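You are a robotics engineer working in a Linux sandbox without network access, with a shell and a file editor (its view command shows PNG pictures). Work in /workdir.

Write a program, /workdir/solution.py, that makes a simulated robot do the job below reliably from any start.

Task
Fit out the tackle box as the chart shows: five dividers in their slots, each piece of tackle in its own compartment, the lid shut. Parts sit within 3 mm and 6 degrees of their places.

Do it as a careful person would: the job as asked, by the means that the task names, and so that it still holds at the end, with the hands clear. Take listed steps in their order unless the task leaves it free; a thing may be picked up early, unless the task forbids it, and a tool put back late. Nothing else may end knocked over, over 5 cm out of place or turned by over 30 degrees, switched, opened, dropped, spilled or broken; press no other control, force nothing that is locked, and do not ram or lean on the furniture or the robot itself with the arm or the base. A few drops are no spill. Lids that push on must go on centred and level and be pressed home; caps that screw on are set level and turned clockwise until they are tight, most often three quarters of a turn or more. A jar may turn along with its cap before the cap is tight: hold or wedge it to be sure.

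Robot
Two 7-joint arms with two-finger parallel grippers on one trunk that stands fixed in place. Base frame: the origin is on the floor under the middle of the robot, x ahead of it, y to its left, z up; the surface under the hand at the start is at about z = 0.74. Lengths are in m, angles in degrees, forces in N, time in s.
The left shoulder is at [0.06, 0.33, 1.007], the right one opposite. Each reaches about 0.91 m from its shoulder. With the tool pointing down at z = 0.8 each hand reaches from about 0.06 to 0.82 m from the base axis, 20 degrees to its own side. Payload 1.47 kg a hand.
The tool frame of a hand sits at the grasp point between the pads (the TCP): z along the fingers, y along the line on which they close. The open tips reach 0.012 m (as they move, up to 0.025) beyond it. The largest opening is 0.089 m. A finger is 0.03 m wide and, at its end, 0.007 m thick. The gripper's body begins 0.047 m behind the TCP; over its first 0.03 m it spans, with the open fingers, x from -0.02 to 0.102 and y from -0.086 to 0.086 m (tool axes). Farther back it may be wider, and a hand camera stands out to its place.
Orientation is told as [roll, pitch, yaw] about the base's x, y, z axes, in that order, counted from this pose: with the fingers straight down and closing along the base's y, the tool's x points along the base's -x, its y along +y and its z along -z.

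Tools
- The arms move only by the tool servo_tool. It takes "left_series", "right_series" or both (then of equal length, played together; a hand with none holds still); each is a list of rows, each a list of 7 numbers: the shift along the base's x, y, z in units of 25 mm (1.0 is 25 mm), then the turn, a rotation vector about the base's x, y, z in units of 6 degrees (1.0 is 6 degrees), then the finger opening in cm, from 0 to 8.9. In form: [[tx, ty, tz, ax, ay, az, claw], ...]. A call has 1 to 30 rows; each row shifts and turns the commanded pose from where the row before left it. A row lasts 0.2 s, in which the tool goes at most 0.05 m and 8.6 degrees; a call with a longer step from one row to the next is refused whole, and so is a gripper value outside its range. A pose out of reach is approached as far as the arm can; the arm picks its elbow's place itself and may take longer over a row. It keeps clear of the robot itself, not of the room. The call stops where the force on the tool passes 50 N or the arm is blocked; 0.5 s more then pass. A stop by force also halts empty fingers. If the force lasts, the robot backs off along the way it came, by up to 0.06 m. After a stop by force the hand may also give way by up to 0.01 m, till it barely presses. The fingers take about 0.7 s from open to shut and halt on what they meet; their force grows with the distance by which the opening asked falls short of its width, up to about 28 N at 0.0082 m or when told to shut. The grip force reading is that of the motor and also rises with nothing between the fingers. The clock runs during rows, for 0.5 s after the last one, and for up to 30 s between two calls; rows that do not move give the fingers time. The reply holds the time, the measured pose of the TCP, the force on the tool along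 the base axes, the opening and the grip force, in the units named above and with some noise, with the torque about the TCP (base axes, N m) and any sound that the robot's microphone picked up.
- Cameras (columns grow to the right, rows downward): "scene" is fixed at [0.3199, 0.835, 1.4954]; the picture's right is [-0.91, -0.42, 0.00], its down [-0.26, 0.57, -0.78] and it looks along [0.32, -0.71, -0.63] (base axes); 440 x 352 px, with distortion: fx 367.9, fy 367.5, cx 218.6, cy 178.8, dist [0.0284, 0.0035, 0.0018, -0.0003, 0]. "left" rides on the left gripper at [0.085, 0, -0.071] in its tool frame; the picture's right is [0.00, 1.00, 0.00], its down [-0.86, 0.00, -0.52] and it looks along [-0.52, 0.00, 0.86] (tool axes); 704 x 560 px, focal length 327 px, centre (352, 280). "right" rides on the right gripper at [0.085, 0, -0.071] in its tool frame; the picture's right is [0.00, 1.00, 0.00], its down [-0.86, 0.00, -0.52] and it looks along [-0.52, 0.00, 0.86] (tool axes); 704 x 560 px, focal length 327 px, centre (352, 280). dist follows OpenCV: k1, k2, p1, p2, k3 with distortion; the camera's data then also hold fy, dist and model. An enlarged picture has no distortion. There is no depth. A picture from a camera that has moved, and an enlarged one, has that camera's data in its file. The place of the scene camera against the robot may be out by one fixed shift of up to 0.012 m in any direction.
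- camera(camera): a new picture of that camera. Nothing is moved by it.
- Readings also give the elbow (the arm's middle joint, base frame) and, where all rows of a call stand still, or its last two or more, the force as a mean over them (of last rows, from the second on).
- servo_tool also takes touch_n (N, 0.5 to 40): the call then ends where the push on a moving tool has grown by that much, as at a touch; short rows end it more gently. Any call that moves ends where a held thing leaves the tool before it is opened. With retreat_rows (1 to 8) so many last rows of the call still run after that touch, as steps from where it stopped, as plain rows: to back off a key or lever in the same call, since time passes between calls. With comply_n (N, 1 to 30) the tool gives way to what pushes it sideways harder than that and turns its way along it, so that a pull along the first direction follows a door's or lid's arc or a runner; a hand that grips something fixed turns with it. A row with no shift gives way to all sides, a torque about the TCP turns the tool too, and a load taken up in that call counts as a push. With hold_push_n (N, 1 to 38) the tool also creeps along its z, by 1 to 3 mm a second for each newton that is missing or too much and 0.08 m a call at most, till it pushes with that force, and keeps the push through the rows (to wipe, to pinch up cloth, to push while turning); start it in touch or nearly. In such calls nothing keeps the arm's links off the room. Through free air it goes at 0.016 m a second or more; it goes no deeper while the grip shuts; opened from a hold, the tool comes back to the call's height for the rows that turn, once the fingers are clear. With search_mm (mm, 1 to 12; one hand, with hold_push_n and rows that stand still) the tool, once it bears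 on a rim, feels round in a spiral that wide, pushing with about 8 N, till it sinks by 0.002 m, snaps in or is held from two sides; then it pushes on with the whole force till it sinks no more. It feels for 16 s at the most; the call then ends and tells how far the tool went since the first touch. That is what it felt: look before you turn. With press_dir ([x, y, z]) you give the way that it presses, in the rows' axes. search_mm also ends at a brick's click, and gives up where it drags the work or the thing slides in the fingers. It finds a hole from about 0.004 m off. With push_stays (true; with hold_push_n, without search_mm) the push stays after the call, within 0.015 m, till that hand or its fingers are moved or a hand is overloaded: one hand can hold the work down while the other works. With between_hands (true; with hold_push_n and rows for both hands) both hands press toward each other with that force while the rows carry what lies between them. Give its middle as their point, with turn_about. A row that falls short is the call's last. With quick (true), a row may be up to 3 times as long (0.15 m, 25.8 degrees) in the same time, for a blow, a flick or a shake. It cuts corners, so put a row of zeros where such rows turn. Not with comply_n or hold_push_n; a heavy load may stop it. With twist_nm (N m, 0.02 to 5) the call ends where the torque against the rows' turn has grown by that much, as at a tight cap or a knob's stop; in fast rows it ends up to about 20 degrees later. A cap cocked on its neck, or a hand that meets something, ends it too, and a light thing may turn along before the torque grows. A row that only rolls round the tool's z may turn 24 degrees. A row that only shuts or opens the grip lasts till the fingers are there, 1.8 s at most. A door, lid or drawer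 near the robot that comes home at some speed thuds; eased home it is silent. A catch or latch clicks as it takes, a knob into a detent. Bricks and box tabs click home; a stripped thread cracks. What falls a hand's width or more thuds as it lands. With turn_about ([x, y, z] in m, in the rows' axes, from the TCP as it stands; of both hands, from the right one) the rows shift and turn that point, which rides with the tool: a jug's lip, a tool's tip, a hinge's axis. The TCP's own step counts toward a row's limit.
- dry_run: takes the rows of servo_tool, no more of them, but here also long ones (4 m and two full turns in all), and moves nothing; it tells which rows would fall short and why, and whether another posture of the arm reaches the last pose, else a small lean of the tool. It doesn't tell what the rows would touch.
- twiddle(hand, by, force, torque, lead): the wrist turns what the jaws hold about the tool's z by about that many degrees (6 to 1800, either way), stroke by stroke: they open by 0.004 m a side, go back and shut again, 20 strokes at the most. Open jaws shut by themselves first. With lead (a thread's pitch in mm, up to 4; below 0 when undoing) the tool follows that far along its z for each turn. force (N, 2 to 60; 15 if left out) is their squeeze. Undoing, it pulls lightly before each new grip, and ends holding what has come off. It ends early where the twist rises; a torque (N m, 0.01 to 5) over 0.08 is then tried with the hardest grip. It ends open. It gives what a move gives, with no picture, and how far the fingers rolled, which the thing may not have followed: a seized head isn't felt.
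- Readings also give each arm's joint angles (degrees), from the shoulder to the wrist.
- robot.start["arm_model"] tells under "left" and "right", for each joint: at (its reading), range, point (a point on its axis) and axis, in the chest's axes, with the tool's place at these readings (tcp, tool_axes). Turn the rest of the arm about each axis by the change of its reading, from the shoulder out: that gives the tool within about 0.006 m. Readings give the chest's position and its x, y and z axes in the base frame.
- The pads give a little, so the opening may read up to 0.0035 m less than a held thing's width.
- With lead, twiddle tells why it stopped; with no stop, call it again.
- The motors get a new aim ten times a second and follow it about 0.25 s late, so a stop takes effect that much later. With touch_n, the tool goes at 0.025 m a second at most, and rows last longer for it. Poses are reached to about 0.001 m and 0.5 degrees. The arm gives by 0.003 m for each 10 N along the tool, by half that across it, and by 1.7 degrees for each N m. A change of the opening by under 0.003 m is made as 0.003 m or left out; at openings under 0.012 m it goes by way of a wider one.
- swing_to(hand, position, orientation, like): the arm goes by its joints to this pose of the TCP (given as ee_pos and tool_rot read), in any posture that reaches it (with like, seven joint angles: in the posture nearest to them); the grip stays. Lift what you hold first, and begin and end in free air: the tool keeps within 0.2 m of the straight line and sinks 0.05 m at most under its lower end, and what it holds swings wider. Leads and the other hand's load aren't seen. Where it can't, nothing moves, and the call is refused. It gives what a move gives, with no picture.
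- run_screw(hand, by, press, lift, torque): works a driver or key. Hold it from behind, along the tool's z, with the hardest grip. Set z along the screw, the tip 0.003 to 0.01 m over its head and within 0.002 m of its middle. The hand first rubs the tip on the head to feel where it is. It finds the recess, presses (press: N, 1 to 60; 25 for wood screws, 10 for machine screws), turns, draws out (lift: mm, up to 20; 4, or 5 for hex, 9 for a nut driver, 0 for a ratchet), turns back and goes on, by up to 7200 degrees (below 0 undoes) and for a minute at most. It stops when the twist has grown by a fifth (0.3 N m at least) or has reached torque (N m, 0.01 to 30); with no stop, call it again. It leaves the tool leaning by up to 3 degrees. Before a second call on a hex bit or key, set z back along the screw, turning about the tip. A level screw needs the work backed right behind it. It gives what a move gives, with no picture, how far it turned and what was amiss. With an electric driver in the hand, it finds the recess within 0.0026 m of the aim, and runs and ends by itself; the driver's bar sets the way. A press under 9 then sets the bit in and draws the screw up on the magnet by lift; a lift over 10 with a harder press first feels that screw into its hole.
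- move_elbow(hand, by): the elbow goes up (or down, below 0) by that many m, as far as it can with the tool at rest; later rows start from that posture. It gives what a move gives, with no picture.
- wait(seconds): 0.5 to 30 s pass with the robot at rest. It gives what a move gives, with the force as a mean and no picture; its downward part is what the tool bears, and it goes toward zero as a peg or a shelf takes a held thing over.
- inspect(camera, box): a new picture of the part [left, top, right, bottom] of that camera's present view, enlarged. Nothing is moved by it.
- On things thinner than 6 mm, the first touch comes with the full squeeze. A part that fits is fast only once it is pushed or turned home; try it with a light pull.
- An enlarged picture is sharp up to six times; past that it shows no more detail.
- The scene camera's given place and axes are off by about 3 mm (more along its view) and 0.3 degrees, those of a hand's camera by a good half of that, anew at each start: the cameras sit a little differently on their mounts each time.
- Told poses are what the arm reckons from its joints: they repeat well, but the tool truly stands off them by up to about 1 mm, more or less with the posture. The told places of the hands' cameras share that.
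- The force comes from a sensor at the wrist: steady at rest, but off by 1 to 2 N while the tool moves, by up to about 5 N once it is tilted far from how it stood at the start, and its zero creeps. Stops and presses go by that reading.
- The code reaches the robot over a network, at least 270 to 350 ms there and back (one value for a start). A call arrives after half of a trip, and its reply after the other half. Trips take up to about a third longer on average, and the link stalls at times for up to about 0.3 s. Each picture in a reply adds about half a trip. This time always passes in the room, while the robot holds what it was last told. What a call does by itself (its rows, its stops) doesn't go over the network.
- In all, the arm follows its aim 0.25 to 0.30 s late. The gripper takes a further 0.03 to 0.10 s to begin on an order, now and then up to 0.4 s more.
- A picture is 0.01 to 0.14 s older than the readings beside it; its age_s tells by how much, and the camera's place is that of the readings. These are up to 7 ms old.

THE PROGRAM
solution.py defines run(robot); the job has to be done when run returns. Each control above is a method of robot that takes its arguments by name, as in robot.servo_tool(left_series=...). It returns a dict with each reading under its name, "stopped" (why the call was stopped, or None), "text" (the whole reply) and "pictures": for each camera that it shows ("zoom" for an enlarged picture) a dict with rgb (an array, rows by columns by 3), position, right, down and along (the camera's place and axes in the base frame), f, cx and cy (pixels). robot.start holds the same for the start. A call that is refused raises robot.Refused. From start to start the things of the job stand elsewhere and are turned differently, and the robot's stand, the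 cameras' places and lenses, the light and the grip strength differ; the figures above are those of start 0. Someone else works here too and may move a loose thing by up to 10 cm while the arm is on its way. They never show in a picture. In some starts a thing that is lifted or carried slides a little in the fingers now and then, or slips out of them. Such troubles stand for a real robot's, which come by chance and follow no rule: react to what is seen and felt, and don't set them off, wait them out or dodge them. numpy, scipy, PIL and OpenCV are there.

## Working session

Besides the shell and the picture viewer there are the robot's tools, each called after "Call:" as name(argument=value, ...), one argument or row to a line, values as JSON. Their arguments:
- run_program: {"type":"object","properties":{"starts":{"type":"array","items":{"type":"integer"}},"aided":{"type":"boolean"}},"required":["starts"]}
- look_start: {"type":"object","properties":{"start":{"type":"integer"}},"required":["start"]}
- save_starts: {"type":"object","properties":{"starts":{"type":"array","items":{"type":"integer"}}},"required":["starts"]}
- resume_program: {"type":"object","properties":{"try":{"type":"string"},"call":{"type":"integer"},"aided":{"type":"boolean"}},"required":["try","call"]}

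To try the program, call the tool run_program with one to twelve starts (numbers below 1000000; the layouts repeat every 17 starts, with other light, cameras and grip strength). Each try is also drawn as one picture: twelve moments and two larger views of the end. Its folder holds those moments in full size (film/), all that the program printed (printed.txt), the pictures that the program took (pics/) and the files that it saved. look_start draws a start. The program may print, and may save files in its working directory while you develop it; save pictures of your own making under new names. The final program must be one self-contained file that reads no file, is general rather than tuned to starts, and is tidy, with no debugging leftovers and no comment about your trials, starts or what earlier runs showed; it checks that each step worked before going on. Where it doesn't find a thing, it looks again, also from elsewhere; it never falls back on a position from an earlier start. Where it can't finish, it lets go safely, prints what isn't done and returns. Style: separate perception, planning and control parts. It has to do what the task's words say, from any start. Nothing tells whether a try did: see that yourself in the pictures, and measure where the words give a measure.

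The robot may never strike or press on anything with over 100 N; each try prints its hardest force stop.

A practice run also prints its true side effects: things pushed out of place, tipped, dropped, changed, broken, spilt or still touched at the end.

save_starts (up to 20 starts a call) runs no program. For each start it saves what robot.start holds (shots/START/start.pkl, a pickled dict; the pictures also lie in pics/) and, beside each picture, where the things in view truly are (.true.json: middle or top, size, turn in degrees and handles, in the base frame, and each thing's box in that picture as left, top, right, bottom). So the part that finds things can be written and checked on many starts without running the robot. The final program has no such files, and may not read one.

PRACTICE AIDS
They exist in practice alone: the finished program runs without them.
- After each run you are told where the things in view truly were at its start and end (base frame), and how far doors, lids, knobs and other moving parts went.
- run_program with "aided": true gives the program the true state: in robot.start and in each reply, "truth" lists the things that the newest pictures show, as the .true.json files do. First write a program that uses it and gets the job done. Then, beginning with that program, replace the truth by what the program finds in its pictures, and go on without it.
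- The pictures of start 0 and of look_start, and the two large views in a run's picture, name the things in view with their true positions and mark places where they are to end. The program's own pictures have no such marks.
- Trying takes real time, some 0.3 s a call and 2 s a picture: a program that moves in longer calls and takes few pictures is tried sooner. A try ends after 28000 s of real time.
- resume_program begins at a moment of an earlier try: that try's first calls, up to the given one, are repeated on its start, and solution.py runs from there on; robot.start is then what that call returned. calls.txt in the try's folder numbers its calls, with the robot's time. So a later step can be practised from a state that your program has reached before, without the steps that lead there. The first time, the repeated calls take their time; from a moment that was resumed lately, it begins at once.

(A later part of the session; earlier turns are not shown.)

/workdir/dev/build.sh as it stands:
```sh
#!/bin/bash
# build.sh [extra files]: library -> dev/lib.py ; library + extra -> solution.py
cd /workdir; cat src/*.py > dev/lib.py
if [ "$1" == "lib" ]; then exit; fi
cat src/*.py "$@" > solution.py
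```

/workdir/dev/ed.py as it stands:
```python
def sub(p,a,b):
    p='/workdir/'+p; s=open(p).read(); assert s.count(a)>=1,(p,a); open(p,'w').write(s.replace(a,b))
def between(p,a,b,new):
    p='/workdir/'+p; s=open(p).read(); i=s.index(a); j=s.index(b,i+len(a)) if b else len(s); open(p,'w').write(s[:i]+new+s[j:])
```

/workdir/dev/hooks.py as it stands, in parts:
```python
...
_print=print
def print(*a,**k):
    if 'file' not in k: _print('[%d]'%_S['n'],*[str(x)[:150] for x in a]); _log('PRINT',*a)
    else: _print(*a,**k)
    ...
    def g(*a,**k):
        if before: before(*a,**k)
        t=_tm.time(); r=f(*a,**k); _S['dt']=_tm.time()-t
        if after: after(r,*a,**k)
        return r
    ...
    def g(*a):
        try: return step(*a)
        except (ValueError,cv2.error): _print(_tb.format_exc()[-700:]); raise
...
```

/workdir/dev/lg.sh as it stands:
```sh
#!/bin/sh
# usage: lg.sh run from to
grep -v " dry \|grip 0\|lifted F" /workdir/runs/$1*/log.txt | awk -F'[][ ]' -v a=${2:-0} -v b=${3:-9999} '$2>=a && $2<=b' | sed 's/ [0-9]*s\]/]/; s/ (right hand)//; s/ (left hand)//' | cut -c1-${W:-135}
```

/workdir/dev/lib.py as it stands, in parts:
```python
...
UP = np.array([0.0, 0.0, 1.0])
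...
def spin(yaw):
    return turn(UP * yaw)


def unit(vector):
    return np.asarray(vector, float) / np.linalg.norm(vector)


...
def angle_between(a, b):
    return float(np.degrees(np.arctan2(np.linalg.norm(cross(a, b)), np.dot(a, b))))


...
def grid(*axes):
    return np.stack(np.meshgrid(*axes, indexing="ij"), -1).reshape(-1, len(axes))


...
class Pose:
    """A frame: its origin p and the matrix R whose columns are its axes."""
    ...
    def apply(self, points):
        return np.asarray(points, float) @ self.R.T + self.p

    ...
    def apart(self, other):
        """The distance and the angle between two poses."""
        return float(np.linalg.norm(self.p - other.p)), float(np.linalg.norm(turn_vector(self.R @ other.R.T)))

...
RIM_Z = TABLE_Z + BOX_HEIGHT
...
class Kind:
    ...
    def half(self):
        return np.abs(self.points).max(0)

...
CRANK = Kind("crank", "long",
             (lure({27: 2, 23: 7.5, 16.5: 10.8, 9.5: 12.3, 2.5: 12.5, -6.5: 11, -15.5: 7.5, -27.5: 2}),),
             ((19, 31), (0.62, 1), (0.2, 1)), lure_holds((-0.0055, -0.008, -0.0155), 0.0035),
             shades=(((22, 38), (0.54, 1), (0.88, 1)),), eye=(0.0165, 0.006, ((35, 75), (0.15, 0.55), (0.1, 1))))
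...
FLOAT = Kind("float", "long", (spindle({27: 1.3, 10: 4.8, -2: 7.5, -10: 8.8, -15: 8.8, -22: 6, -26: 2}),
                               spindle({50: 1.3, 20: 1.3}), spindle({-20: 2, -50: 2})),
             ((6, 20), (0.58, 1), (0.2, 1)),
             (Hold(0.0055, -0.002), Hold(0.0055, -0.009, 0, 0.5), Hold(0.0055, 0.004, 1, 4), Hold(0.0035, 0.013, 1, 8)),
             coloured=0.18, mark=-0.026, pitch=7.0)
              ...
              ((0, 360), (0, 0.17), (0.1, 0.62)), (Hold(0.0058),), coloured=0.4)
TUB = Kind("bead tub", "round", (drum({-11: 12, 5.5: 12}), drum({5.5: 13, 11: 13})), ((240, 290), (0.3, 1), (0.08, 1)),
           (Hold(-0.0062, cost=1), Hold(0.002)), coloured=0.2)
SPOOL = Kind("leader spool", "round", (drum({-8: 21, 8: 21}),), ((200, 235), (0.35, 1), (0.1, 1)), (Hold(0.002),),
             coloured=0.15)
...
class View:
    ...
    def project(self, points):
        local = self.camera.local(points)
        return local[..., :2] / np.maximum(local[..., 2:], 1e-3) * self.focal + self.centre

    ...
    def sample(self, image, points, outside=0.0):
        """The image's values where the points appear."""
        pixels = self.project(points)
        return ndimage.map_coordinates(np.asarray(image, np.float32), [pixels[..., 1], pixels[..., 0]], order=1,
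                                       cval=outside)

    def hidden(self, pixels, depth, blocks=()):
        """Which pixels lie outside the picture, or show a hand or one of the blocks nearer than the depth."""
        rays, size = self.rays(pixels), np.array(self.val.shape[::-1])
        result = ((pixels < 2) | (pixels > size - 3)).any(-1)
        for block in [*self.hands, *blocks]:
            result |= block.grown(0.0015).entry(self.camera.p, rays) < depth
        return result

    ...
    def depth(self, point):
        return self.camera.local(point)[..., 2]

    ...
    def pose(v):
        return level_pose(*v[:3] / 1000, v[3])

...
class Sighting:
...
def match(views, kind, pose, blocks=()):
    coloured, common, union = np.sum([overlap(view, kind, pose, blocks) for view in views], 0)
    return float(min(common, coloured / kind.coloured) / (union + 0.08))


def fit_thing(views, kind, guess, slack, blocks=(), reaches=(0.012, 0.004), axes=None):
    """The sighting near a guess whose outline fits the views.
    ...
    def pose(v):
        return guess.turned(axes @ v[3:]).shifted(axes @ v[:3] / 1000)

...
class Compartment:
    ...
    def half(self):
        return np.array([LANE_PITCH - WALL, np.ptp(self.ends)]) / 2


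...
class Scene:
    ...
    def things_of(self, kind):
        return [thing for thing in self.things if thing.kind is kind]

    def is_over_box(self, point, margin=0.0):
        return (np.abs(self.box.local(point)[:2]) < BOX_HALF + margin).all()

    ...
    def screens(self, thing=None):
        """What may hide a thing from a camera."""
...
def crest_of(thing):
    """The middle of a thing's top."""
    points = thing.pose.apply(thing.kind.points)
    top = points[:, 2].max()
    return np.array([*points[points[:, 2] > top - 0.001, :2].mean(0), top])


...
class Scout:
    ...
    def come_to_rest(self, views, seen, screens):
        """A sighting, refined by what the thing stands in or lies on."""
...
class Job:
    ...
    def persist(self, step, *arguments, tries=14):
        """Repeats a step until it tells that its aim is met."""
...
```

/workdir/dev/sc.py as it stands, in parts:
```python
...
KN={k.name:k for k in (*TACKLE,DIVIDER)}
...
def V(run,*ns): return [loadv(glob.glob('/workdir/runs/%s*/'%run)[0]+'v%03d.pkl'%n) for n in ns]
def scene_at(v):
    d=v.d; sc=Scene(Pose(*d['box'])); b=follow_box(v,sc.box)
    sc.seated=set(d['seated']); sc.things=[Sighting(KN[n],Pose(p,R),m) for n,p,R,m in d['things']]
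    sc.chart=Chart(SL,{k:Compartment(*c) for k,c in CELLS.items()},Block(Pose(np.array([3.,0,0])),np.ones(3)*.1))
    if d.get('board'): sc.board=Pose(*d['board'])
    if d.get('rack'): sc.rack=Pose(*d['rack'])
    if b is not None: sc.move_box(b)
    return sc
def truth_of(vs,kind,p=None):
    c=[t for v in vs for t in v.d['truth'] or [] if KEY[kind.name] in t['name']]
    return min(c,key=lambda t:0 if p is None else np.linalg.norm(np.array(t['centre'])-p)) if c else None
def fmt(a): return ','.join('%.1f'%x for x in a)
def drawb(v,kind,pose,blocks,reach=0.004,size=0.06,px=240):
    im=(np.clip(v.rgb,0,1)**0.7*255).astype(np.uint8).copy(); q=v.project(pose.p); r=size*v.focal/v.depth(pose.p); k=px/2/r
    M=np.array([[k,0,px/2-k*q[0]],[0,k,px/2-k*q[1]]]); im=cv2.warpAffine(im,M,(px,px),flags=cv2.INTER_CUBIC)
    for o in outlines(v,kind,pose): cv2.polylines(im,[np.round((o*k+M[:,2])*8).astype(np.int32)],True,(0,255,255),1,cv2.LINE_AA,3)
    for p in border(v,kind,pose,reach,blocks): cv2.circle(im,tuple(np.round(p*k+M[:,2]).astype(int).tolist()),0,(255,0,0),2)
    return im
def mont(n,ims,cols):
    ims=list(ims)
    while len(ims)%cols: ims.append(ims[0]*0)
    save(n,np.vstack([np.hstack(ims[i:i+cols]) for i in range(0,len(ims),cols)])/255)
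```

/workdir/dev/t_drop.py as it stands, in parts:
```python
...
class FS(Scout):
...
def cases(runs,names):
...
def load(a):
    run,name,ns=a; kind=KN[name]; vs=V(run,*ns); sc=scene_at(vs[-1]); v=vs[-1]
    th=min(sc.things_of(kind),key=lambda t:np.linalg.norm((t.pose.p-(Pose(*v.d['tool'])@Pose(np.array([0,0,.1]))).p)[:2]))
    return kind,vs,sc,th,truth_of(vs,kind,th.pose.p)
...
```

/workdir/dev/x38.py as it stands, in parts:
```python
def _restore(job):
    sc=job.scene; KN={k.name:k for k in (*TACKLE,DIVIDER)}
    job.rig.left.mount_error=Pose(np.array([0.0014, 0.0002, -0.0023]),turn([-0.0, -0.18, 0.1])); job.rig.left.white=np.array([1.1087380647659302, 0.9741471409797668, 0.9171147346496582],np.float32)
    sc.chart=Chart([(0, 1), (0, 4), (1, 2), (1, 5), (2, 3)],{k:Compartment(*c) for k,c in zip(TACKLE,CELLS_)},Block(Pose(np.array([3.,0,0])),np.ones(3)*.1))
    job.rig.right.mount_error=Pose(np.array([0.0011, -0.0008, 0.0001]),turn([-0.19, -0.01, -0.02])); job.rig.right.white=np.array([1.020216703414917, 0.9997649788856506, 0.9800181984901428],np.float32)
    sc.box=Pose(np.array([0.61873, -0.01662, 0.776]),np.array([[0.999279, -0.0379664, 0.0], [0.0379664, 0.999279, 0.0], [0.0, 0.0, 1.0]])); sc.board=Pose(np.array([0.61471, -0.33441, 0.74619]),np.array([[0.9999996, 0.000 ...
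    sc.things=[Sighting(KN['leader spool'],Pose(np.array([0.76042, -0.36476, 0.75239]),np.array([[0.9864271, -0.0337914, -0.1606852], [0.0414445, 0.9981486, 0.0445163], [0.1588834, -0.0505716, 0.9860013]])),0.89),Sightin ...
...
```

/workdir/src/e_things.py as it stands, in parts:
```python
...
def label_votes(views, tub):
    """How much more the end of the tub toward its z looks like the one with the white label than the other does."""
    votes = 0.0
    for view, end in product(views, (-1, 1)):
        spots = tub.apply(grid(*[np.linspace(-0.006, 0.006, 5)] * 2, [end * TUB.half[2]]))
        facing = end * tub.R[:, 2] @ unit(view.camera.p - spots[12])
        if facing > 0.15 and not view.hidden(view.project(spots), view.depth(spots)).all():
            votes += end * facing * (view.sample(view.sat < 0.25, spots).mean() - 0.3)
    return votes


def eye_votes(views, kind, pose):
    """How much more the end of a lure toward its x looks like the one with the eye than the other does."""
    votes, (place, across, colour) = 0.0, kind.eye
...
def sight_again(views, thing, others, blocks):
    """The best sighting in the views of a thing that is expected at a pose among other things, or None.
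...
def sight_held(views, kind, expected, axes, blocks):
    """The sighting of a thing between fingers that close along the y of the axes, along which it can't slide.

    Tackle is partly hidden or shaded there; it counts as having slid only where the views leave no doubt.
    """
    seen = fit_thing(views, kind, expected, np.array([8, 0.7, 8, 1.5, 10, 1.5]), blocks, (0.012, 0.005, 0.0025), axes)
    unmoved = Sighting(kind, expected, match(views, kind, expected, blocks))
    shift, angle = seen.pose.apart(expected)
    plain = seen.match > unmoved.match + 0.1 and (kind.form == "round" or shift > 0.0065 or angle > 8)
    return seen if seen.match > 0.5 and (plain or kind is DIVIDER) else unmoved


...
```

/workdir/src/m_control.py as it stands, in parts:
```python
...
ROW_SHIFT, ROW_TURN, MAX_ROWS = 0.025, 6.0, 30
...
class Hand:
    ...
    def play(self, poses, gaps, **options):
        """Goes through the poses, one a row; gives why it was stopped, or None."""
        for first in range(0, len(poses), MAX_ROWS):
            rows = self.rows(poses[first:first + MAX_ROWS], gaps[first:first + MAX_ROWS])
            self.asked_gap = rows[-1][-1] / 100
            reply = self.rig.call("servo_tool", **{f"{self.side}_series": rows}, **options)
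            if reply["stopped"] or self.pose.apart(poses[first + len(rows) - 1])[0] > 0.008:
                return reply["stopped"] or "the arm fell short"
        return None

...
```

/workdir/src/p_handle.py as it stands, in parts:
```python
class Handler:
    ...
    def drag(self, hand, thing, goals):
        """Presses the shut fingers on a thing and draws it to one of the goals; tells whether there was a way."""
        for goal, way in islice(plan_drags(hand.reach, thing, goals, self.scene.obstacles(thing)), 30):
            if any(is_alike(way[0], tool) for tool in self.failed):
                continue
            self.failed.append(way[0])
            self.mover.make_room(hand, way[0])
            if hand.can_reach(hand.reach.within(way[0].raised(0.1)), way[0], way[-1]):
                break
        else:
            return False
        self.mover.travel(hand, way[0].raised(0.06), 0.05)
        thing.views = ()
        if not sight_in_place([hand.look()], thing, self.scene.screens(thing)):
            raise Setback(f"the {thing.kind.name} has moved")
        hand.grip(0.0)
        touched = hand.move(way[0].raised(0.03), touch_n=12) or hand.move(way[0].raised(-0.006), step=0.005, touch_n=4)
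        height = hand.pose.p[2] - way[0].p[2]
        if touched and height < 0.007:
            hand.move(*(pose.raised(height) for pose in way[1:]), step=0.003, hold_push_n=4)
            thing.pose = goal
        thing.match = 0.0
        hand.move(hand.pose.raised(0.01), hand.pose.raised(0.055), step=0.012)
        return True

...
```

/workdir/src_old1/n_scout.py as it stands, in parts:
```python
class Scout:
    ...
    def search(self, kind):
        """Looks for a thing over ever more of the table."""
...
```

```bash
cd /workdir && cat > dev/t_fh.py <<'E'
from t_drop import *
ims=[]
for run,n in (('050_start315',367),('050_start315',373),('050_start319',424),('038_start122',552)):
    vs=V(run,n,n-1); v=vs[0]; tool=Pose(*vs[1].d['tool']); name,p,R,w=vs[1].d['load']; sc=scene_at(vs[1]); exp=tool@Pose(p,R)
    t=truth_of(vs,FLOAT); print(run,n,[x.side for x in vs],'exp err',fmt((exp.p-t['centre'])*1000))
    s=fit_thing(vs,FLOAT,exp,np.array([8,0.7,8,1.5,10,1.5]),sc.screens(),(0.012,0.005,0.0025),tool.R)
    print('  seen err',fmt((s.pose.p-t['centre'])*1000),s.match,match(vs,FLOAT,exp,sc.screens()),[round(match([x],FLOAT,q,sc.screens()),2) for q in (exp,s.pose) for x in vs])
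    ims+=[drawb(x,FLOAT,q,sc.screens(),reach=r,size=0.065,px=300) for x in vs for q,r in ((exp,0.012),(s.pose,0.004))]
mont('dev/a.png',ims,4)
E
python3 dev/t_fh.py
```

```text
050_start315 367 ['left', 'right'] exp err 0.4,1.0,0.5
  seen err 1.8,8.8,8.0 0.5687603195139678 0.4467423219577439 [0.0, 0.6, 0.1, 0.64]
050_start315 373 ['left', 'right'] exp err 0.8,7.1,6.3
  seen err -0.7,-3.6,15.8 0.6102656121743838 0.4365014090305133 [0.0, 0.6, 0.09, 0.67]
050_start319 424 ['left', 'right'] exp err -0.6,-0.8,-0.1
  seen err -1.0,-2.9,-0.8 0.5280755033344595 0.498912959627214 [0.0, 0.76, 0.0, 0.79]
038_start122 552 ['left', 'right'] exp err -0.2,-0.1,-1.3
  seen err 0.2,-2.4,1.9 0.5061264367486906 0.4754090053050153 [0.0, 0.64, 0.0, 0.68]
```

View /workdir/dev/a.png

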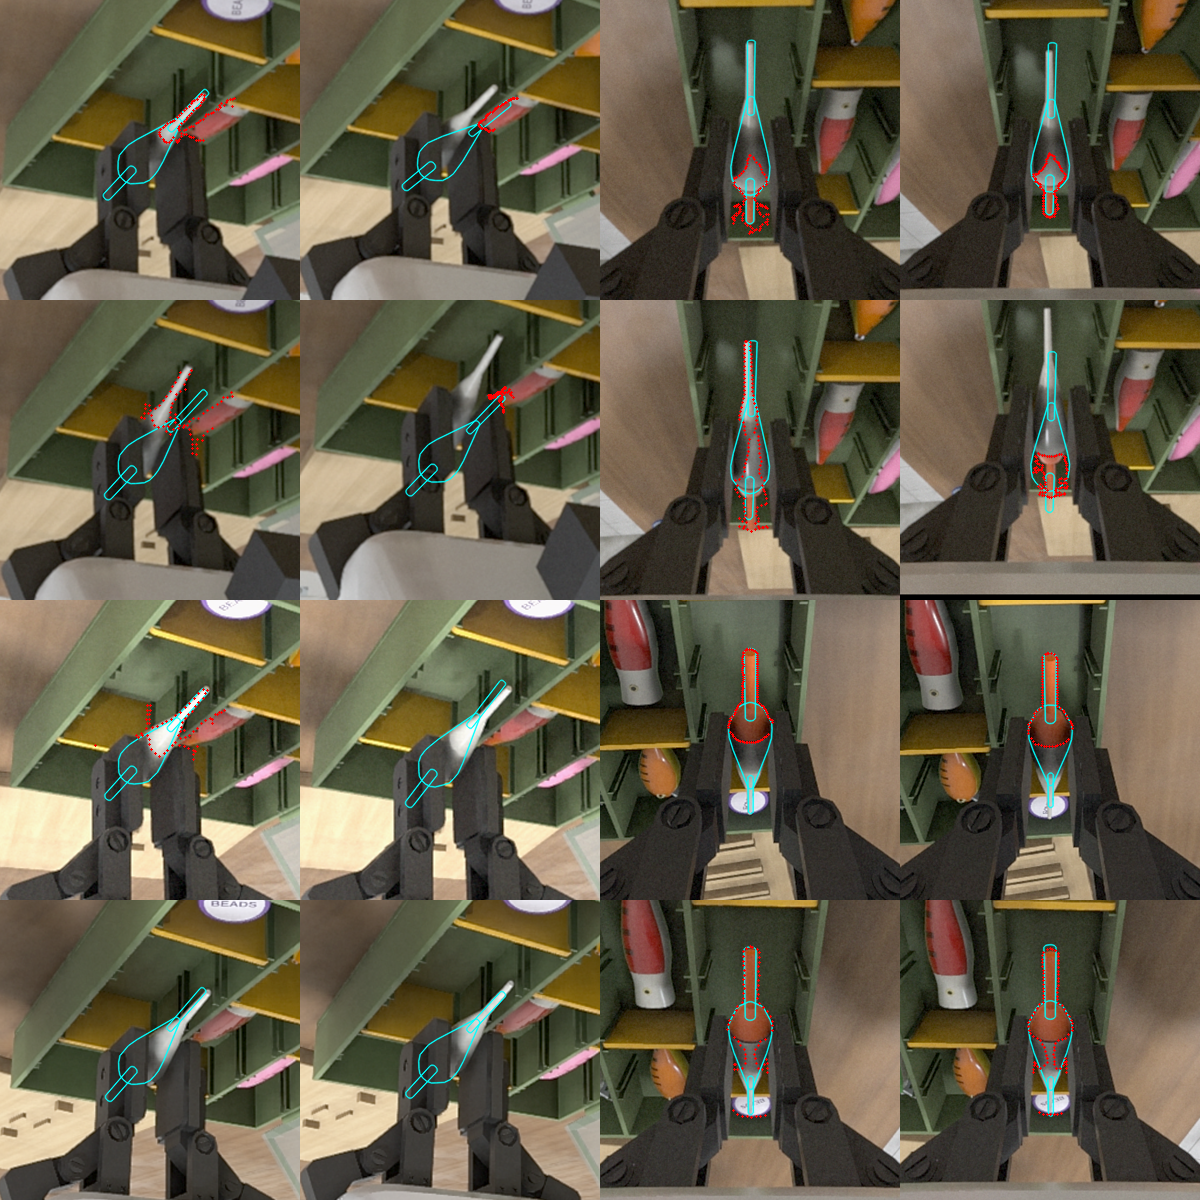

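```bash
cd /workdir && cat > dev/t_fh2.py <<'E'
from t_drop import *
import pickle
def f(a):
    run,n=a
    try: vs=V(run,n,n-1)
    except Exception: return None
    d=vs[1].d
    if not d['load'] or d['load'][0]=='divider': return None
    kind=KN[d['load'][0]]; tool=Pose(*d['tool']); sc=scene_at(vs[1]); exp=tool@Pose(*d['load'][1:3]); t=truth_of(vs,kind); S=sc.screens()
    if not t: return None
    s=fit_thing(vs,kind,exp,np.array([8,0.7,8,1.5,10,1.5]),S,(0.012,0.005,0.0025),tool.R)
    return dict(run=run,n=n,kind=kind.name,ee=(exp.p-t['centre'])*1000,se=(s.pose.p-t['centre'])*1000,sm=s.match,em=match(vs,kind,exp,S),per=[[match([x],kind,q,S) for x in vs] for q in (exp,s.pose)],move=s.pose.apart(exp),dz=(s.pose.p-exp.p)[2]*1000,tilt=(angle_between(exp.R[:,2],UP),angle_between(s.pose.R[:,2],UP),t['tilt']))
jobs=[(os.path.basename(os.path.dirname(g)),int(m[1])) for a in ('034','035','036','038','044','050') for g in sorted(glob.glob('runs/%s_*/log.txt'%a)) for l in open(g) for m in [re.match(r'\[(\d+).*in_hand',l)] if m]
with mp.Pool(2) as p: R=[r for r in p.map(f,jobs) if r]
pickle.dump(R,open('dev/fh.pkl','wb')); print(len(R))
N=np.linalg.norm; g=lambda a:','.join('%.0f'%x for x in a)
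for r in R:
    acc=r['sm']>.5 and r['sm']>r['em']+.1 and (r['kind'] in('sinker','bead tub','leader spool') or r['move'][0]>.0065 or r['move'][1]>8)
    if acc or N(r['ee'])>4.5: print('ACC' if acc else '---',r['run'].replace('start',''),r['n'],r['kind'][:6],'exp',g(r['ee']),'seen',g(r['se']),'m %.2f/%.2f'%(r['em'],r['sm']),'far %.2f/%.2f own %.2f/%.2f'%tuple(np.array(r['per']).T.ravel()),'mv %.0f,%.0f dz %.0f'%(1000*r['move'][0],r['move'][1],r['dz']),'t',g(r['tilt']))
E
time python3 dev/t_fh2.py
```

```text
245
ACC 038_122 447 popper exp -1,-1,-0 seen -2,4,4 m 0.73/0.83 far 0.61/0.74 own 0.84/0.88 mv 7,2 dz 4 t 0,2,0
--- 038_122 556 float exp -0,-2,7 seen -1,1,13 m 0.51/0.60 far 0.00/0.11 own 0.65/0.67 mv 6,5 dz 6 t 7,2,21
ACC 044_285 413 float exp -1,1,-0 seen 1,11,7 m 0.42/0.53 far 0.00/0.04 own 0.64/0.66 mv 13,4 dz 7 t 7,11,18
ACC 050_311 425 sinker exp -1,-0,-0 seen -1,8,5 m 0.45/0.56 far 0.57/0.51 own 0.33/0.51 mv 10,2 dz 5 t 0,2,0
ACC 050_315 367 float exp 0,1,1 seen 2,9,8 m 0.45/0.57 far 0.00/0.10 own 0.60/0.64 mv 11,5 dz 7 t 7,2,16
ACC 050_315 373 float exp 1,7,6 seen -1,-4,16 m 0.44/0.61 far 0.00/0.09 own 0.60/0.67 mv 14,1 dz 10 t 7,6,22
ACC 050_315 437 leader exp -1,1,5 seen -2,1,2 m 0.64/0.76 far 0.23/0.40 own 0.79/0.88 mv 4,7 dz -3 t 0,7,1
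real	0m44.089s
user	1m17.132s
sys	0m1.475s
```

```bash
cd /workdir && python3 - <<'E'
import sys; sys.path.insert(0,'/workdir/dev')
from ed import *
sub('src/e_things.py','''    Tackle is partly hidden or shaded there; it counts as having slid only where the views leave no doubt.
''','''    Tackle is partly hidden or shaded there; it counts as having slid only where the views leave no doubt, and never
    as having slid upward.
''')
sub('src/e_things.py','''    plain = seen.match > unmoved.match + 0.1 and (kind.form == "round" or shift > 0.0065 or angle > 8)
''','''    plain = (seen.match > unmoved.match + 0.1 and seen.pose.p[2] < expected.p[2] + 0.002
             and (kind.form == "round" or shift > 0.0065 or angle > 8))
''')
sub('src/m_control.py','''        """Goes through the poses, one a row; gives why it was stopped, or None."""
        for first in range(0, len(poses), MAX_ROWS):
''','''        """Goes through the poses, one a row; gives why it was stopped, or None.

        Each further call begins with the last pose of the one before, which makes up for any lag.
        """
        for first in range(0, max(len(poses) - 1, 1), MAX_ROWS - 1):
''')
E
dev/build.sh lib; grep -n "" runs/050_start312/log.txt | sed -n '/\[22[0-9] /,/\[24[0-9] /p' | cut -c1-170 | head -12; cat > dev/t_a.py <<'E'
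from t_drop import *
ims=[]
for n in (236,245,248,276,279,289,302,305):
    v=V('050_start312',n)[0]; t=truth_of([v],CRANK); sc=scene_at(v); print(n,t and (t['centre'],t['yaw'],t['tilt'],t['foot_top_z']))
    ims.append(drawb(v,CRANK,Pose(np.array(t['centre']),spin(t['yaw']+180)),[],reach=0.0001,size=0.06,px=300))
for n in (363,366,372,393):
    v=V('050_start316',n)[0]; t=truth_of([v],TUB); ims.append(drawb(v,TUB,Pose(np.array(t['centre'])),[],reach=0.0001,size=0.03,px=300)); print(label_votes([v],Pose(np.array(t['centre']))))
mont('dev/a.png',ims,4)
E
python3 dev/t_a.py
```

```text
67:[222 429s] inspect True crank m0.90 err -1,-1,0 yaw 1 tilt 0/0  [219, 222]
68:[223 429s] choose crank 1s right 580,-425,779 y-89 l0 open 40/22.1 -> 626,21,781 y-104 l0 drop 10 shift 0
69:[225 433s] confirm True m0.91 err -0,-1,0 yaw 1 tilt 0/0
70:[230 443s] picked gap 0.0213
71:[236 449s] in_hand True err 1,-1,-1 yaw 2 tilt 0/0 moved 0.0mm 0.0deg gap 0.0213
72:[237 454s] let go 625,22,781 y-104 l0 drop 10 F [-0.1, -0.1, -0.1]
73:[238 456s]    grip 0.0213 ask 0.0248 -> 0.0232
74:[239 458s]   reply ['stopped in row 1 (right hand): the held thing left the tool; the commanded pose is now the measured one']
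75:[239 458s]    grip 0.0232 ask 0.0212 -> 0.0213
76:[240 460s]    lifted F [-0.1, -0.3, -0.1]
236 ([0.63, 0.042, 0.799], -106.0, 0, [0.79, 0.807])
245 ([0.625, 0.045, 0.756], -63.0, 90, [0.744, 0.769])
248 ([0.625, 0.045, 0.756], -63.0, 90, [0.744, 0.769])
276 ([0.625, 0.045, 0.756], -63.0, 90, [0.744, 0.769])
279 ([0.625, 0.045, 0.756], -63.0, 90, [0.744, 0.769])
289 ([0.626, 0.045, 0.756], -63.0, 90, [0.744, 0.769])
302 ([0.626, 0.045, 0.756], -63.0, 90, [0.744, 0.769])
305 ([0.626, 0.045, 0.756], -63.0, 90, [0.744, 0.769])
-0.25119195499204094
0.5652454445056296
-0.2620836044260482
-0.2636421457398123
```

View /workdir/dev/a.png

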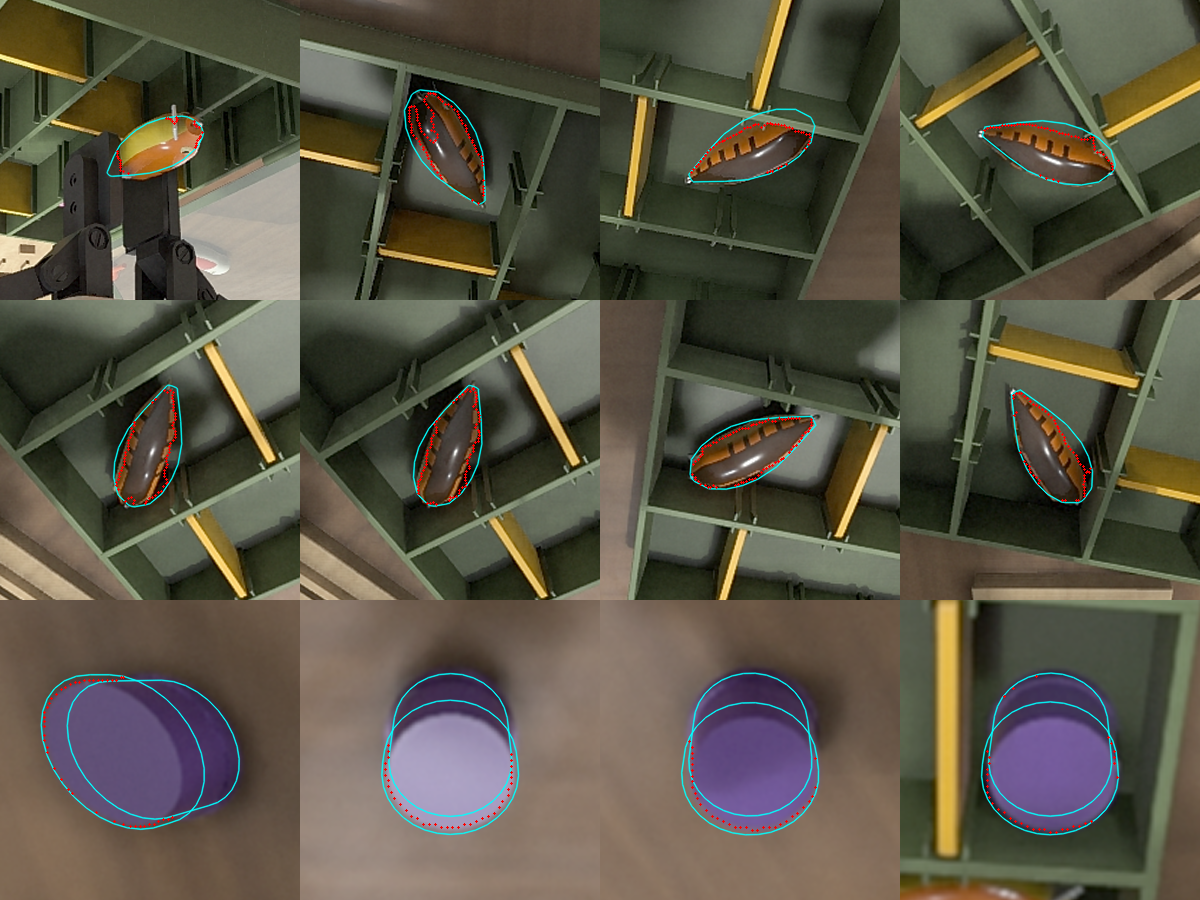

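```bash
cd /workdir && python3 - <<'E'
import re,glob
for g in sorted(glob.glob('runs/03[4-8]_*/log.txt')+glob.glob('runs/044_*/log.txt')+glob.glob('runs/050_*/log.txt')):
    L=open(g).read().split('\n'); kind=None
    for i,l in enumerate(L):
        m=re.search(r'choose (\S+)',l)
        if m: kind=m[1]
        if ' let go ' in l and kind=='crank':
            blk=L[i+1:i+8]; gr=[re.search(r'grip (\S+) ask (\S+) -> (\S+)',x) for x in blk if 'grip 0' in x][:2]
            nxt=next((x for x in blk if 'inspect' in x),'')
            if len(gr)==2: print(g.split('/')[1].replace('start',''),re.search(r'y\S+ l\d+ drop \S+',l)[0],'%s>%s'%(gr[0][1][3:],gr[0][3][3:]),'LEFT' if any('left the tool' in x for x in blk[:4]) else '',(re.search(r'tilt.*y\S+',nxt) or [''])[0])
E
cat dev/t_tub.py | head -30
```

```text
036_35 y-90 l0 drop 10 208>238  tilt 0/0 OFF 1,-2 y1
036_37 y-77 l1 drop 10 22>232  tilt 0/0 OFF -2,-1 y7
036_45 y-94 l0 drop 9 213>236  tilt 0/0 OFF -2,1 y-1
036_49 y-111 l0 drop 9 212>236  tilt 0/0 OFF -0,1 y-2
037_102 y-94 l0 drop 9 215>238  
037_104 y-85 l0 drop 10 211>237  
037_106 y-86 l0 drop 10 201>235  
037_107 y-88 l1 drop 9 209>232  
037_108 y-102 l0 drop 9 206>231  
037_109 y-88 l0 drop 10 215>242  
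037_114 y-93 l1 drop 9 211>232  
037_115 y82 l34 drop 11 232>248  
038_120 y-90 l1 drop 10 215>228  tilt 0/0 OFF 1,0 y-3
038_122 y-78 l0 drop 10 208>232  tilt 0/0 OFF 0,0 y4
038_127 y-89 l0 drop 9 216>228  tilt 0/0 OFF -1,-1 y4
038_128 y-101 l0 drop 9 211>233  tilt 0/0 OFF -0,2 y1
038_129 y-91 l0 drop 10 217>229  tilt 0/0 OFF -2,0 y-1
038_130 y-93 l0 drop 8 211>238  tilt 0/0 OFF 0,0 y-0
038_134 y-111 l0 drop 9 216>232  tilt 0/0 OFF 0,-2 y3
038_135 y-90 l1 drop 10 211>24  tilt 0/0 OFF 1,-1 y0
044_133 y-83 l0 drop 9 211>238  tilt 0/0 OFF 0,2 y1
044_200 y81 l34 drop 12 225>237  tilt 0/0 OFF -0,-1 y-0
044_220 y-87 l1 drop 9 212>236  tilt 0/0 OFF 0,-1 y-5
044_246 y-88 l0 drop 9 213>232  tilt 5/0 OFF -0,0 y0
044_250 y-93 l0 drop 9 224>24  tilt 0/0 OFF 1,-1 y-3
044_285 y-99 l27 drop 9 224>23  tilt 0/0 OFF -0,-2 y2
044_289 y-94 l0 drop 9 212>231  tilt 0/0 OFF -1,-1 y-0
050_310 y-87 l0 drop 10 207>239  tilt 0/0 OFF -1,-1 y-2
050_311 y-88 l0 drop 9 212>239  tilt 0/0 OFF 0,-0 y5
050_312 y-104 l0 drop 10 213>232 LEFT tilt 0/90 OFF -4,-1 y-141
050_313 y-88 l0 drop 10 22>228  tilt 4/0 OFF -1,0 y-2
050_314 y-91 l0 drop 9 213>235  tilt 0/0 OFF -1,-2 y-8
050_315 y-100 l0 drop 9 211>238  tilt 5/0 OFF -1,-2 y1
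050_316 y-94 l0 drop 10 211>237  tilt 0/0 OFF 1,1 y-8
050_317 y86 l0 drop 9 208>232  tilt 6/0 OFF -1,4 y4
050_319 y80 l34 drop 11 223>241  tilt 0/0 OFF -2,-2 y1
from t_drop import *
def two(a):
    kind,vs,sc,th,t=load(a)
    if not t or not sc.is_over_box(np.array(t['centre'])): return None
    bl=sc.screens(th); s=sight_again(vs,th,sc.things,bl)
    if s is None: return 'NONE'
    r=stand_tub(vs,s,bl)
    return '%s t%d/%.0f %s'%(a[0][-3:],t['tilt'],angle_between(s.pose.R[:,2],UP),r and '%.0f,%.0f'%tuple((r.pose.p-t['centre'])[:2]*1000))
if __name__=='__main__':
    runs=[r.split('/')[-1] for r in sorted(glob.glob('/workdir/runs/03[1-68]_start*')+glob.glob('/workdir/runs/04*_start*')) if os.path.exists(r+'/log.txt')]
    with mp.Pool(2) as p: print(' | '.join(filter(None,p.map(two,list(cases(runs,['bead tub']))))))
```

```bash
cd /workdir && python3 - <<'E'
import sys; sys.path.insert(0,'/workdir/dev')
from ed import *
sub('src/p_handle.py','''        if touched and height < 0.007:
''','''        below_rim = RIM_Z - 0.004 - crest_of(thing)[2] if self.scene.is_over_box(thing.pose.p) else 0.0
        if touched and height < max(0.007, below_rim):
''')
sub('src/e_things.py','''    """How much more the end of the tub toward its z looks like the one with the white label than the other does."""
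    votes = 0.0
    for view, end in product(views, (-1, 1)):
        spots = tub.apply(grid(*[np.linspace(-0.006, 0.006, 5)] * 2, [end * TUB.half[2]]))
        facing = end * tub.R[:, 2] @ unit(view.camera.p - spots[12])
        if facing > 0.15 and not view.hidden(view.project(spots), view.depth(spots)).all():
            votes += end * facing * (view.sample(view.sat < 0.25, spots).mean() - 0.3)
    return votes
''','''    """How much more the end of the tub toward its z looks like the one with the white label than the other does.

    A label is white from every side, unlike a base that mirrors a lamp.
    """
    votes = {-1: [], 1: []}
    for view, end in product(views, votes):
        spots = tub.apply(grid(*[np.linspace(-0.006, 0.006, 5)] * 2, [end * TUB.half[2]]))
        facing = end * tub.R[:, 2] @ unit(view.camera.p - spots[12])
        if facing > 0.15 and not view.hidden(view.project(spots), view.depth(spots)).all():
            votes[end].append(facing * (view.sample(view.sat < 0.18, spots).mean() - 0.3))
    return min(votes[1], default=0.0) - min(votes[-1], default=0.0)
''')
E
dev/build.sh lib; cat > dev/t_lab.py <<'E'
from t_drop import *
def two(a):
    kind,vs,sc,th,t=load(a)
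    if not t: return None
    bl=sc.screens(th); s=sight_again(vs,th,sc.things,bl)
    if s is None: return 'NONE'
    s=FS(sc).come_to_rest(vs,s,bl); per=[]
    for v in vs:
        for end in (1,-1):
            sp=s.pose.apply(grid(*[np.linspace(-0.006, 0.006, 5)] * 2, [end * TUB.half[2]])); fa=end*s.pose.R[:,2]@unit(v.camera.p-sp[12])
            if fa>.15: per.append('%+d:%.2f'%(end,np.median(v.sample(v.sat,sp))))
    est=angle_between(s.pose.R[:,2],UP); bad=abs(est-t['tilt'])>60
    return bad,t['tilt'],'%s t%d/%.0f v%.2f %s'%(a[0].replace('start',''),t['tilt'],est,label_votes(vs,s.pose),' '.join(per))
if __name__=='__main__':
    runs=[r.split('/')[-1] for r in sorted(glob.glob('/workdir/runs/03[1-68]_start*')+glob.glob('/workdir/runs/044_start*')+glob.glob('/workdir/runs/050_start*')) if os.path.exists(r+'/log.txt')]
    with mp.Pool(2) as p: R=[r for r in p.map(two,list(cases(runs,['bead tub']))) if r]
    print(len(R)); print('\n'.join(('BAD ' if r[0] else '')+r[2] for r in R if r=='NONE' or r[0] or r[1]>30 or float(r[2].split()[2][1:])<.15))
E
time python3 dev/t_lab.py
```

```text
112
031_21 t86/86 v0.10 -1:0.34
031_23 t86/82 v0.33 +1:0.06
033_29 t180/180 v0.26 -1:0.50 -1:0.54
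033_29 t86/90 v0.11 -1:0.51
044_250 t180/180 v0.27 -1:0.53 -1:0.44
044_250 t86/90 v0.10 -1:0.49
050_310 t86/85 v0.09 -1:0.37
050_312 t86/89 v0.11 -1:0.52
050_316 t180/180 v0.27 -1:0.43 -1:0.24
050_316 t180/180 v0.26 -1:0.55 -1:0.52
050_316 t180/180 v0.26 -1:0.53 -1:0.49
real	1m56.557s
user	2m59.339s
sys	0m0.994s
```

```bash
cd /workdir && python3 dev/mkres.py 050_start312 279 > dev/x40.py; cat >> dev/x40.py <<'E'
def _main(job):
    _restore(job)
    for t in job.scene.things_of(CRANK): t.match=0.0
    _print(job.persist(job.pack,CRANK,False))
    _print(''.join(l[:150]+'\n' for l in open('log.txt').read().split('\n') if 'reply' not in l and 'dry' not in l)[-2000:])
E
dev/build.sh dev/hooks.py dev/x40.py; echo "== 311"; W=150 dev/lg.sh 050_start311 240 345 | grep -v reply; W=150 dev/lg.sh 050_start311 505 525
```

```text
== 311
[240] inspect True crank m0.90 err -2,-1,0 yaw 1 tilt 0/0  [237, 240]
[241] choose crank 2s right 428,-325,779 y-89 l0 open 40/22.1 -> 481,88,781 y-88 l0 drop 10 shift 0
[243] confirm True m0.90 err -2,-1,0 yaw 1 tilt 0/0
[248] PRINT Setback: the crank slipped out.
[254] inspect True crank m0.88 err 0,-2,0 yaw 0 tilt 0/180  [251, 254]
[255] choose crank 7s right 454,-320,783 y-85 l24 open 19/14.7 -> 481,95,789 y-88 l31 drop 11 shift 5
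[257] confirm True m0.89 err 0,-2,0 yaw -0 tilt 0/180
[263] PRINT Setback: the fingers missed the crank.
[269] inspect True crank m0.87 err 0,-2,0 yaw -1 tilt 0/180  [266, 269]
[270] choose crank 3s right 450,-276,783 y-79 l24 open 39/21.4 -> 481,97,785 y-88 l24 drop 10 shift 0
[272] confirm True m0.88 err 0,-2,0 yaw -1 tilt 0/180
[277] picked gap 0.0221
[280] PRINT Setback: the crank slipped out.
[290] survey right False cra 0.88 pop 0.89 sin 0.81 bea 0.87 flo 0.84 lea 0.91 board 464,-235,746 rack 474,306,746
[296] inspect True crank m0.90 err -2,-2,0 yaw 1 tilt 0/0  [293, 296]
[300] choose crank 7s right 465,-220,785 y95 l34 open 26/21.4 -> 481,97,785 y92 l27 drop 10 shift 0
[302] confirm True m0.92 err -2,-2,0 yaw 1 tilt 0/0
[307] picked gap 0.0223
[319] PRINT Setback: the box is out of sight.
[321] let go 351,18,773 y91 l22 drop 0 F [-0.2, 0.2, 0.8]
[323] PRINT set down crank 350,30,750
[329] inspect True crank m0.88 err -1,-2,0 yaw -1 tilt 0/0  [326, 329]
[333] choose crank 5s right 349,12,767 y-91 l0 open 40/22.1 -> 482,88,781 y-88 l0 drop 10 shift 0
[335] confirm True m0.90 err -1,-2,0 yaw -0 tilt 0/0
[340] picked gap 0.0212
[507] choose float 3s right 556,-316,779 y57 l0 open 36/17.6 -> 428,49,771 y-89 l0 drop 0 shift 0
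[509] confirm True m0.85 err -1,-1,1 yaw -0 tilt 7/20
[514] picked gap 0.0179
[518] in_hand True err -1,7,9 yaw -1 tilt 5/21 moved 11.2mm 2.3deg gap 0.0179
[518] PRINT Setback: the float can't be put down as it sits in the fingers.
[520] let go 350,25,770 y-88 l14 drop 0 F [0.8, -0.1, 1.4]
[522] PRINT set down float 349,30,758
```

Call:
resume_program(
  try="050_start312",
  call=279,
  aided=true,
)

```text
start 312: the program ran to its end; ended at 617 s after 50 calls; force stops 0; side effects: none; picture: runs/051_start312/film.png
truly, at the start (base frame, m): tackle box middle [0.619, -0.033, 0.758], turned -103.0 degrees; yellow divider middle [0.615, 0.3, 0.767], turned -90.0 degrees; yellow divider middle [0.615, 0.26, 0.767], turned -90.0 degrees; yellow divider middle [0.615, 0.22, 0.767], turned -90.0 degrees; yellow divider middle [0.615, 0.18, 0.767], turned -90.0 degrees; yellow divider middle [0.615, 0.14, 0.767], turned -90.0 degrees; green minnow lure middle [0.466, -0.295, 0.748], turned 48.0 degrees; pink pencil lure middle [0.59, -0.285, 0.76], turned -90.0 degrees; orange crank lure middle [0.58, -0.404, 0.76], turned -90.0 degrees; red popper lure middle [0.787, -0.246, 0.748], turned 145.0 degrees; bell sinker middle [0.633, -0.405, 0.763], turned -90.0 degrees; purple bead tub middle [0.524, -0.481, 0.753], turned 10.0 degrees; white float middle [0.72, -0.282, 0.76], turned 90.0 degrees; blue leader spool middle [0.58, -0.484, 0.748], turned -54.0 degrees; divider board middle [0.615, 0.22, 0.75], turned -90.0 degrees; tackle board middle [0.615, -0.335, 0.75], turned -90.0 degrees
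truly, at the end (base frame, m): tackle box middle [0.611, -0.033, 0.758], turned -103.0 degrees; yellow divider middle [0.576, 0.053, 0.759], turned -104.0 degrees; yellow divider middle [0.62, 0.003, 0.759], turned -104.0 degrees; yellow divider middle [0.664, -0.046, 0.759], turned 76.0 degrees; yellow divider middle [0.55, -0.057, 0.759], turned -104.0 degrees; yellow divider middle [0.594, -0.107, 0.759], turned 77.0 degrees; green minnow lure middle [0.466, -0.295, 0.748], turned 48.0 degrees; pink pencil lure middle [0.651, -0.101, 0.752], turned -105.0 degrees; orange crank lure middle [0.63, 0.041, 0.756], turned -103.0 degrees; red popper lure middle [0.787, -0.246, 0.748], turned 145.0 degrees; bell sinker middle [0.633, -0.405, 0.763], turned -90.0 degrees; purple bead tub middle [0.524, -0.481, 0.753], turned 10.0 degrees; white float middle [0.72, -0.282, 0.76], turned 90.0 degrees; blue leader spool middle [0.58, -0.484, 0.748], turned -54.0 degrees; tackle board middle [0.615, -0.335, 0.75], turned -90.0 degrees; divider board middle [0.615, 0.224, 0.75], turned -90.0 degrees
truly, parts that move: tackle box lid turns from 0 (shut) to 125 (open) degrees: 125 at the start, 125 to 125 on the way, 125 at the end
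[16] drag crank True 1 628,43,845 y31 l0 10s
[25] Setback: the crank has moved.
[39] drag crank True 1 630,46,845 y-58 l0 6s
True
[7 540s] inspect True crank m0.81 err 0,4,-3 yaw -176 tilt 7/90 OFF -5,6 y-135 [4, 7]
[7 540s] choose crank 1s None
[16 562s] PRINT drag crank True 1 628,43,845 y31 l0 10s
[22 568s] inspect True crank m0.70 err -2,4,-4 yaw 1 tilt 0/90 OFF -5,0 y-2 [19, 22]
[22 568s] choose crank 1s None
[25 576s] PRINT Setback: the crank has moved.
[31 583s] inspect True crank m0.67 err -2,1,-4 yaw -1 tilt 0/90 OFF -5,-3 y-4 [28, 31]
[39 599s] PRINT drag crank True 1 630,46,845 y-58 l0 6s
[45 606s] inspect True crank m0.69 err -5,3,-4 yaw 176 tilt 0/90 OFF -4,0 y177 [42, 45]


END pen 0,-0,1 y-2 t0 | cra 2,0,5 y0 t90 | pop 219,-149,-3 y-112 t0 | sin 105,-263,8 t0 | bea 70,-551,-1 t86 | flo 216,-237,8 y-167 t19 | lea 125,-370,-3 t0 lid [125.0]
[50] Not done: the minnow; the popper; the sinker; the bead tub; the float; the leader spool; the lid.
calls 50 t 617.1 real 201
```

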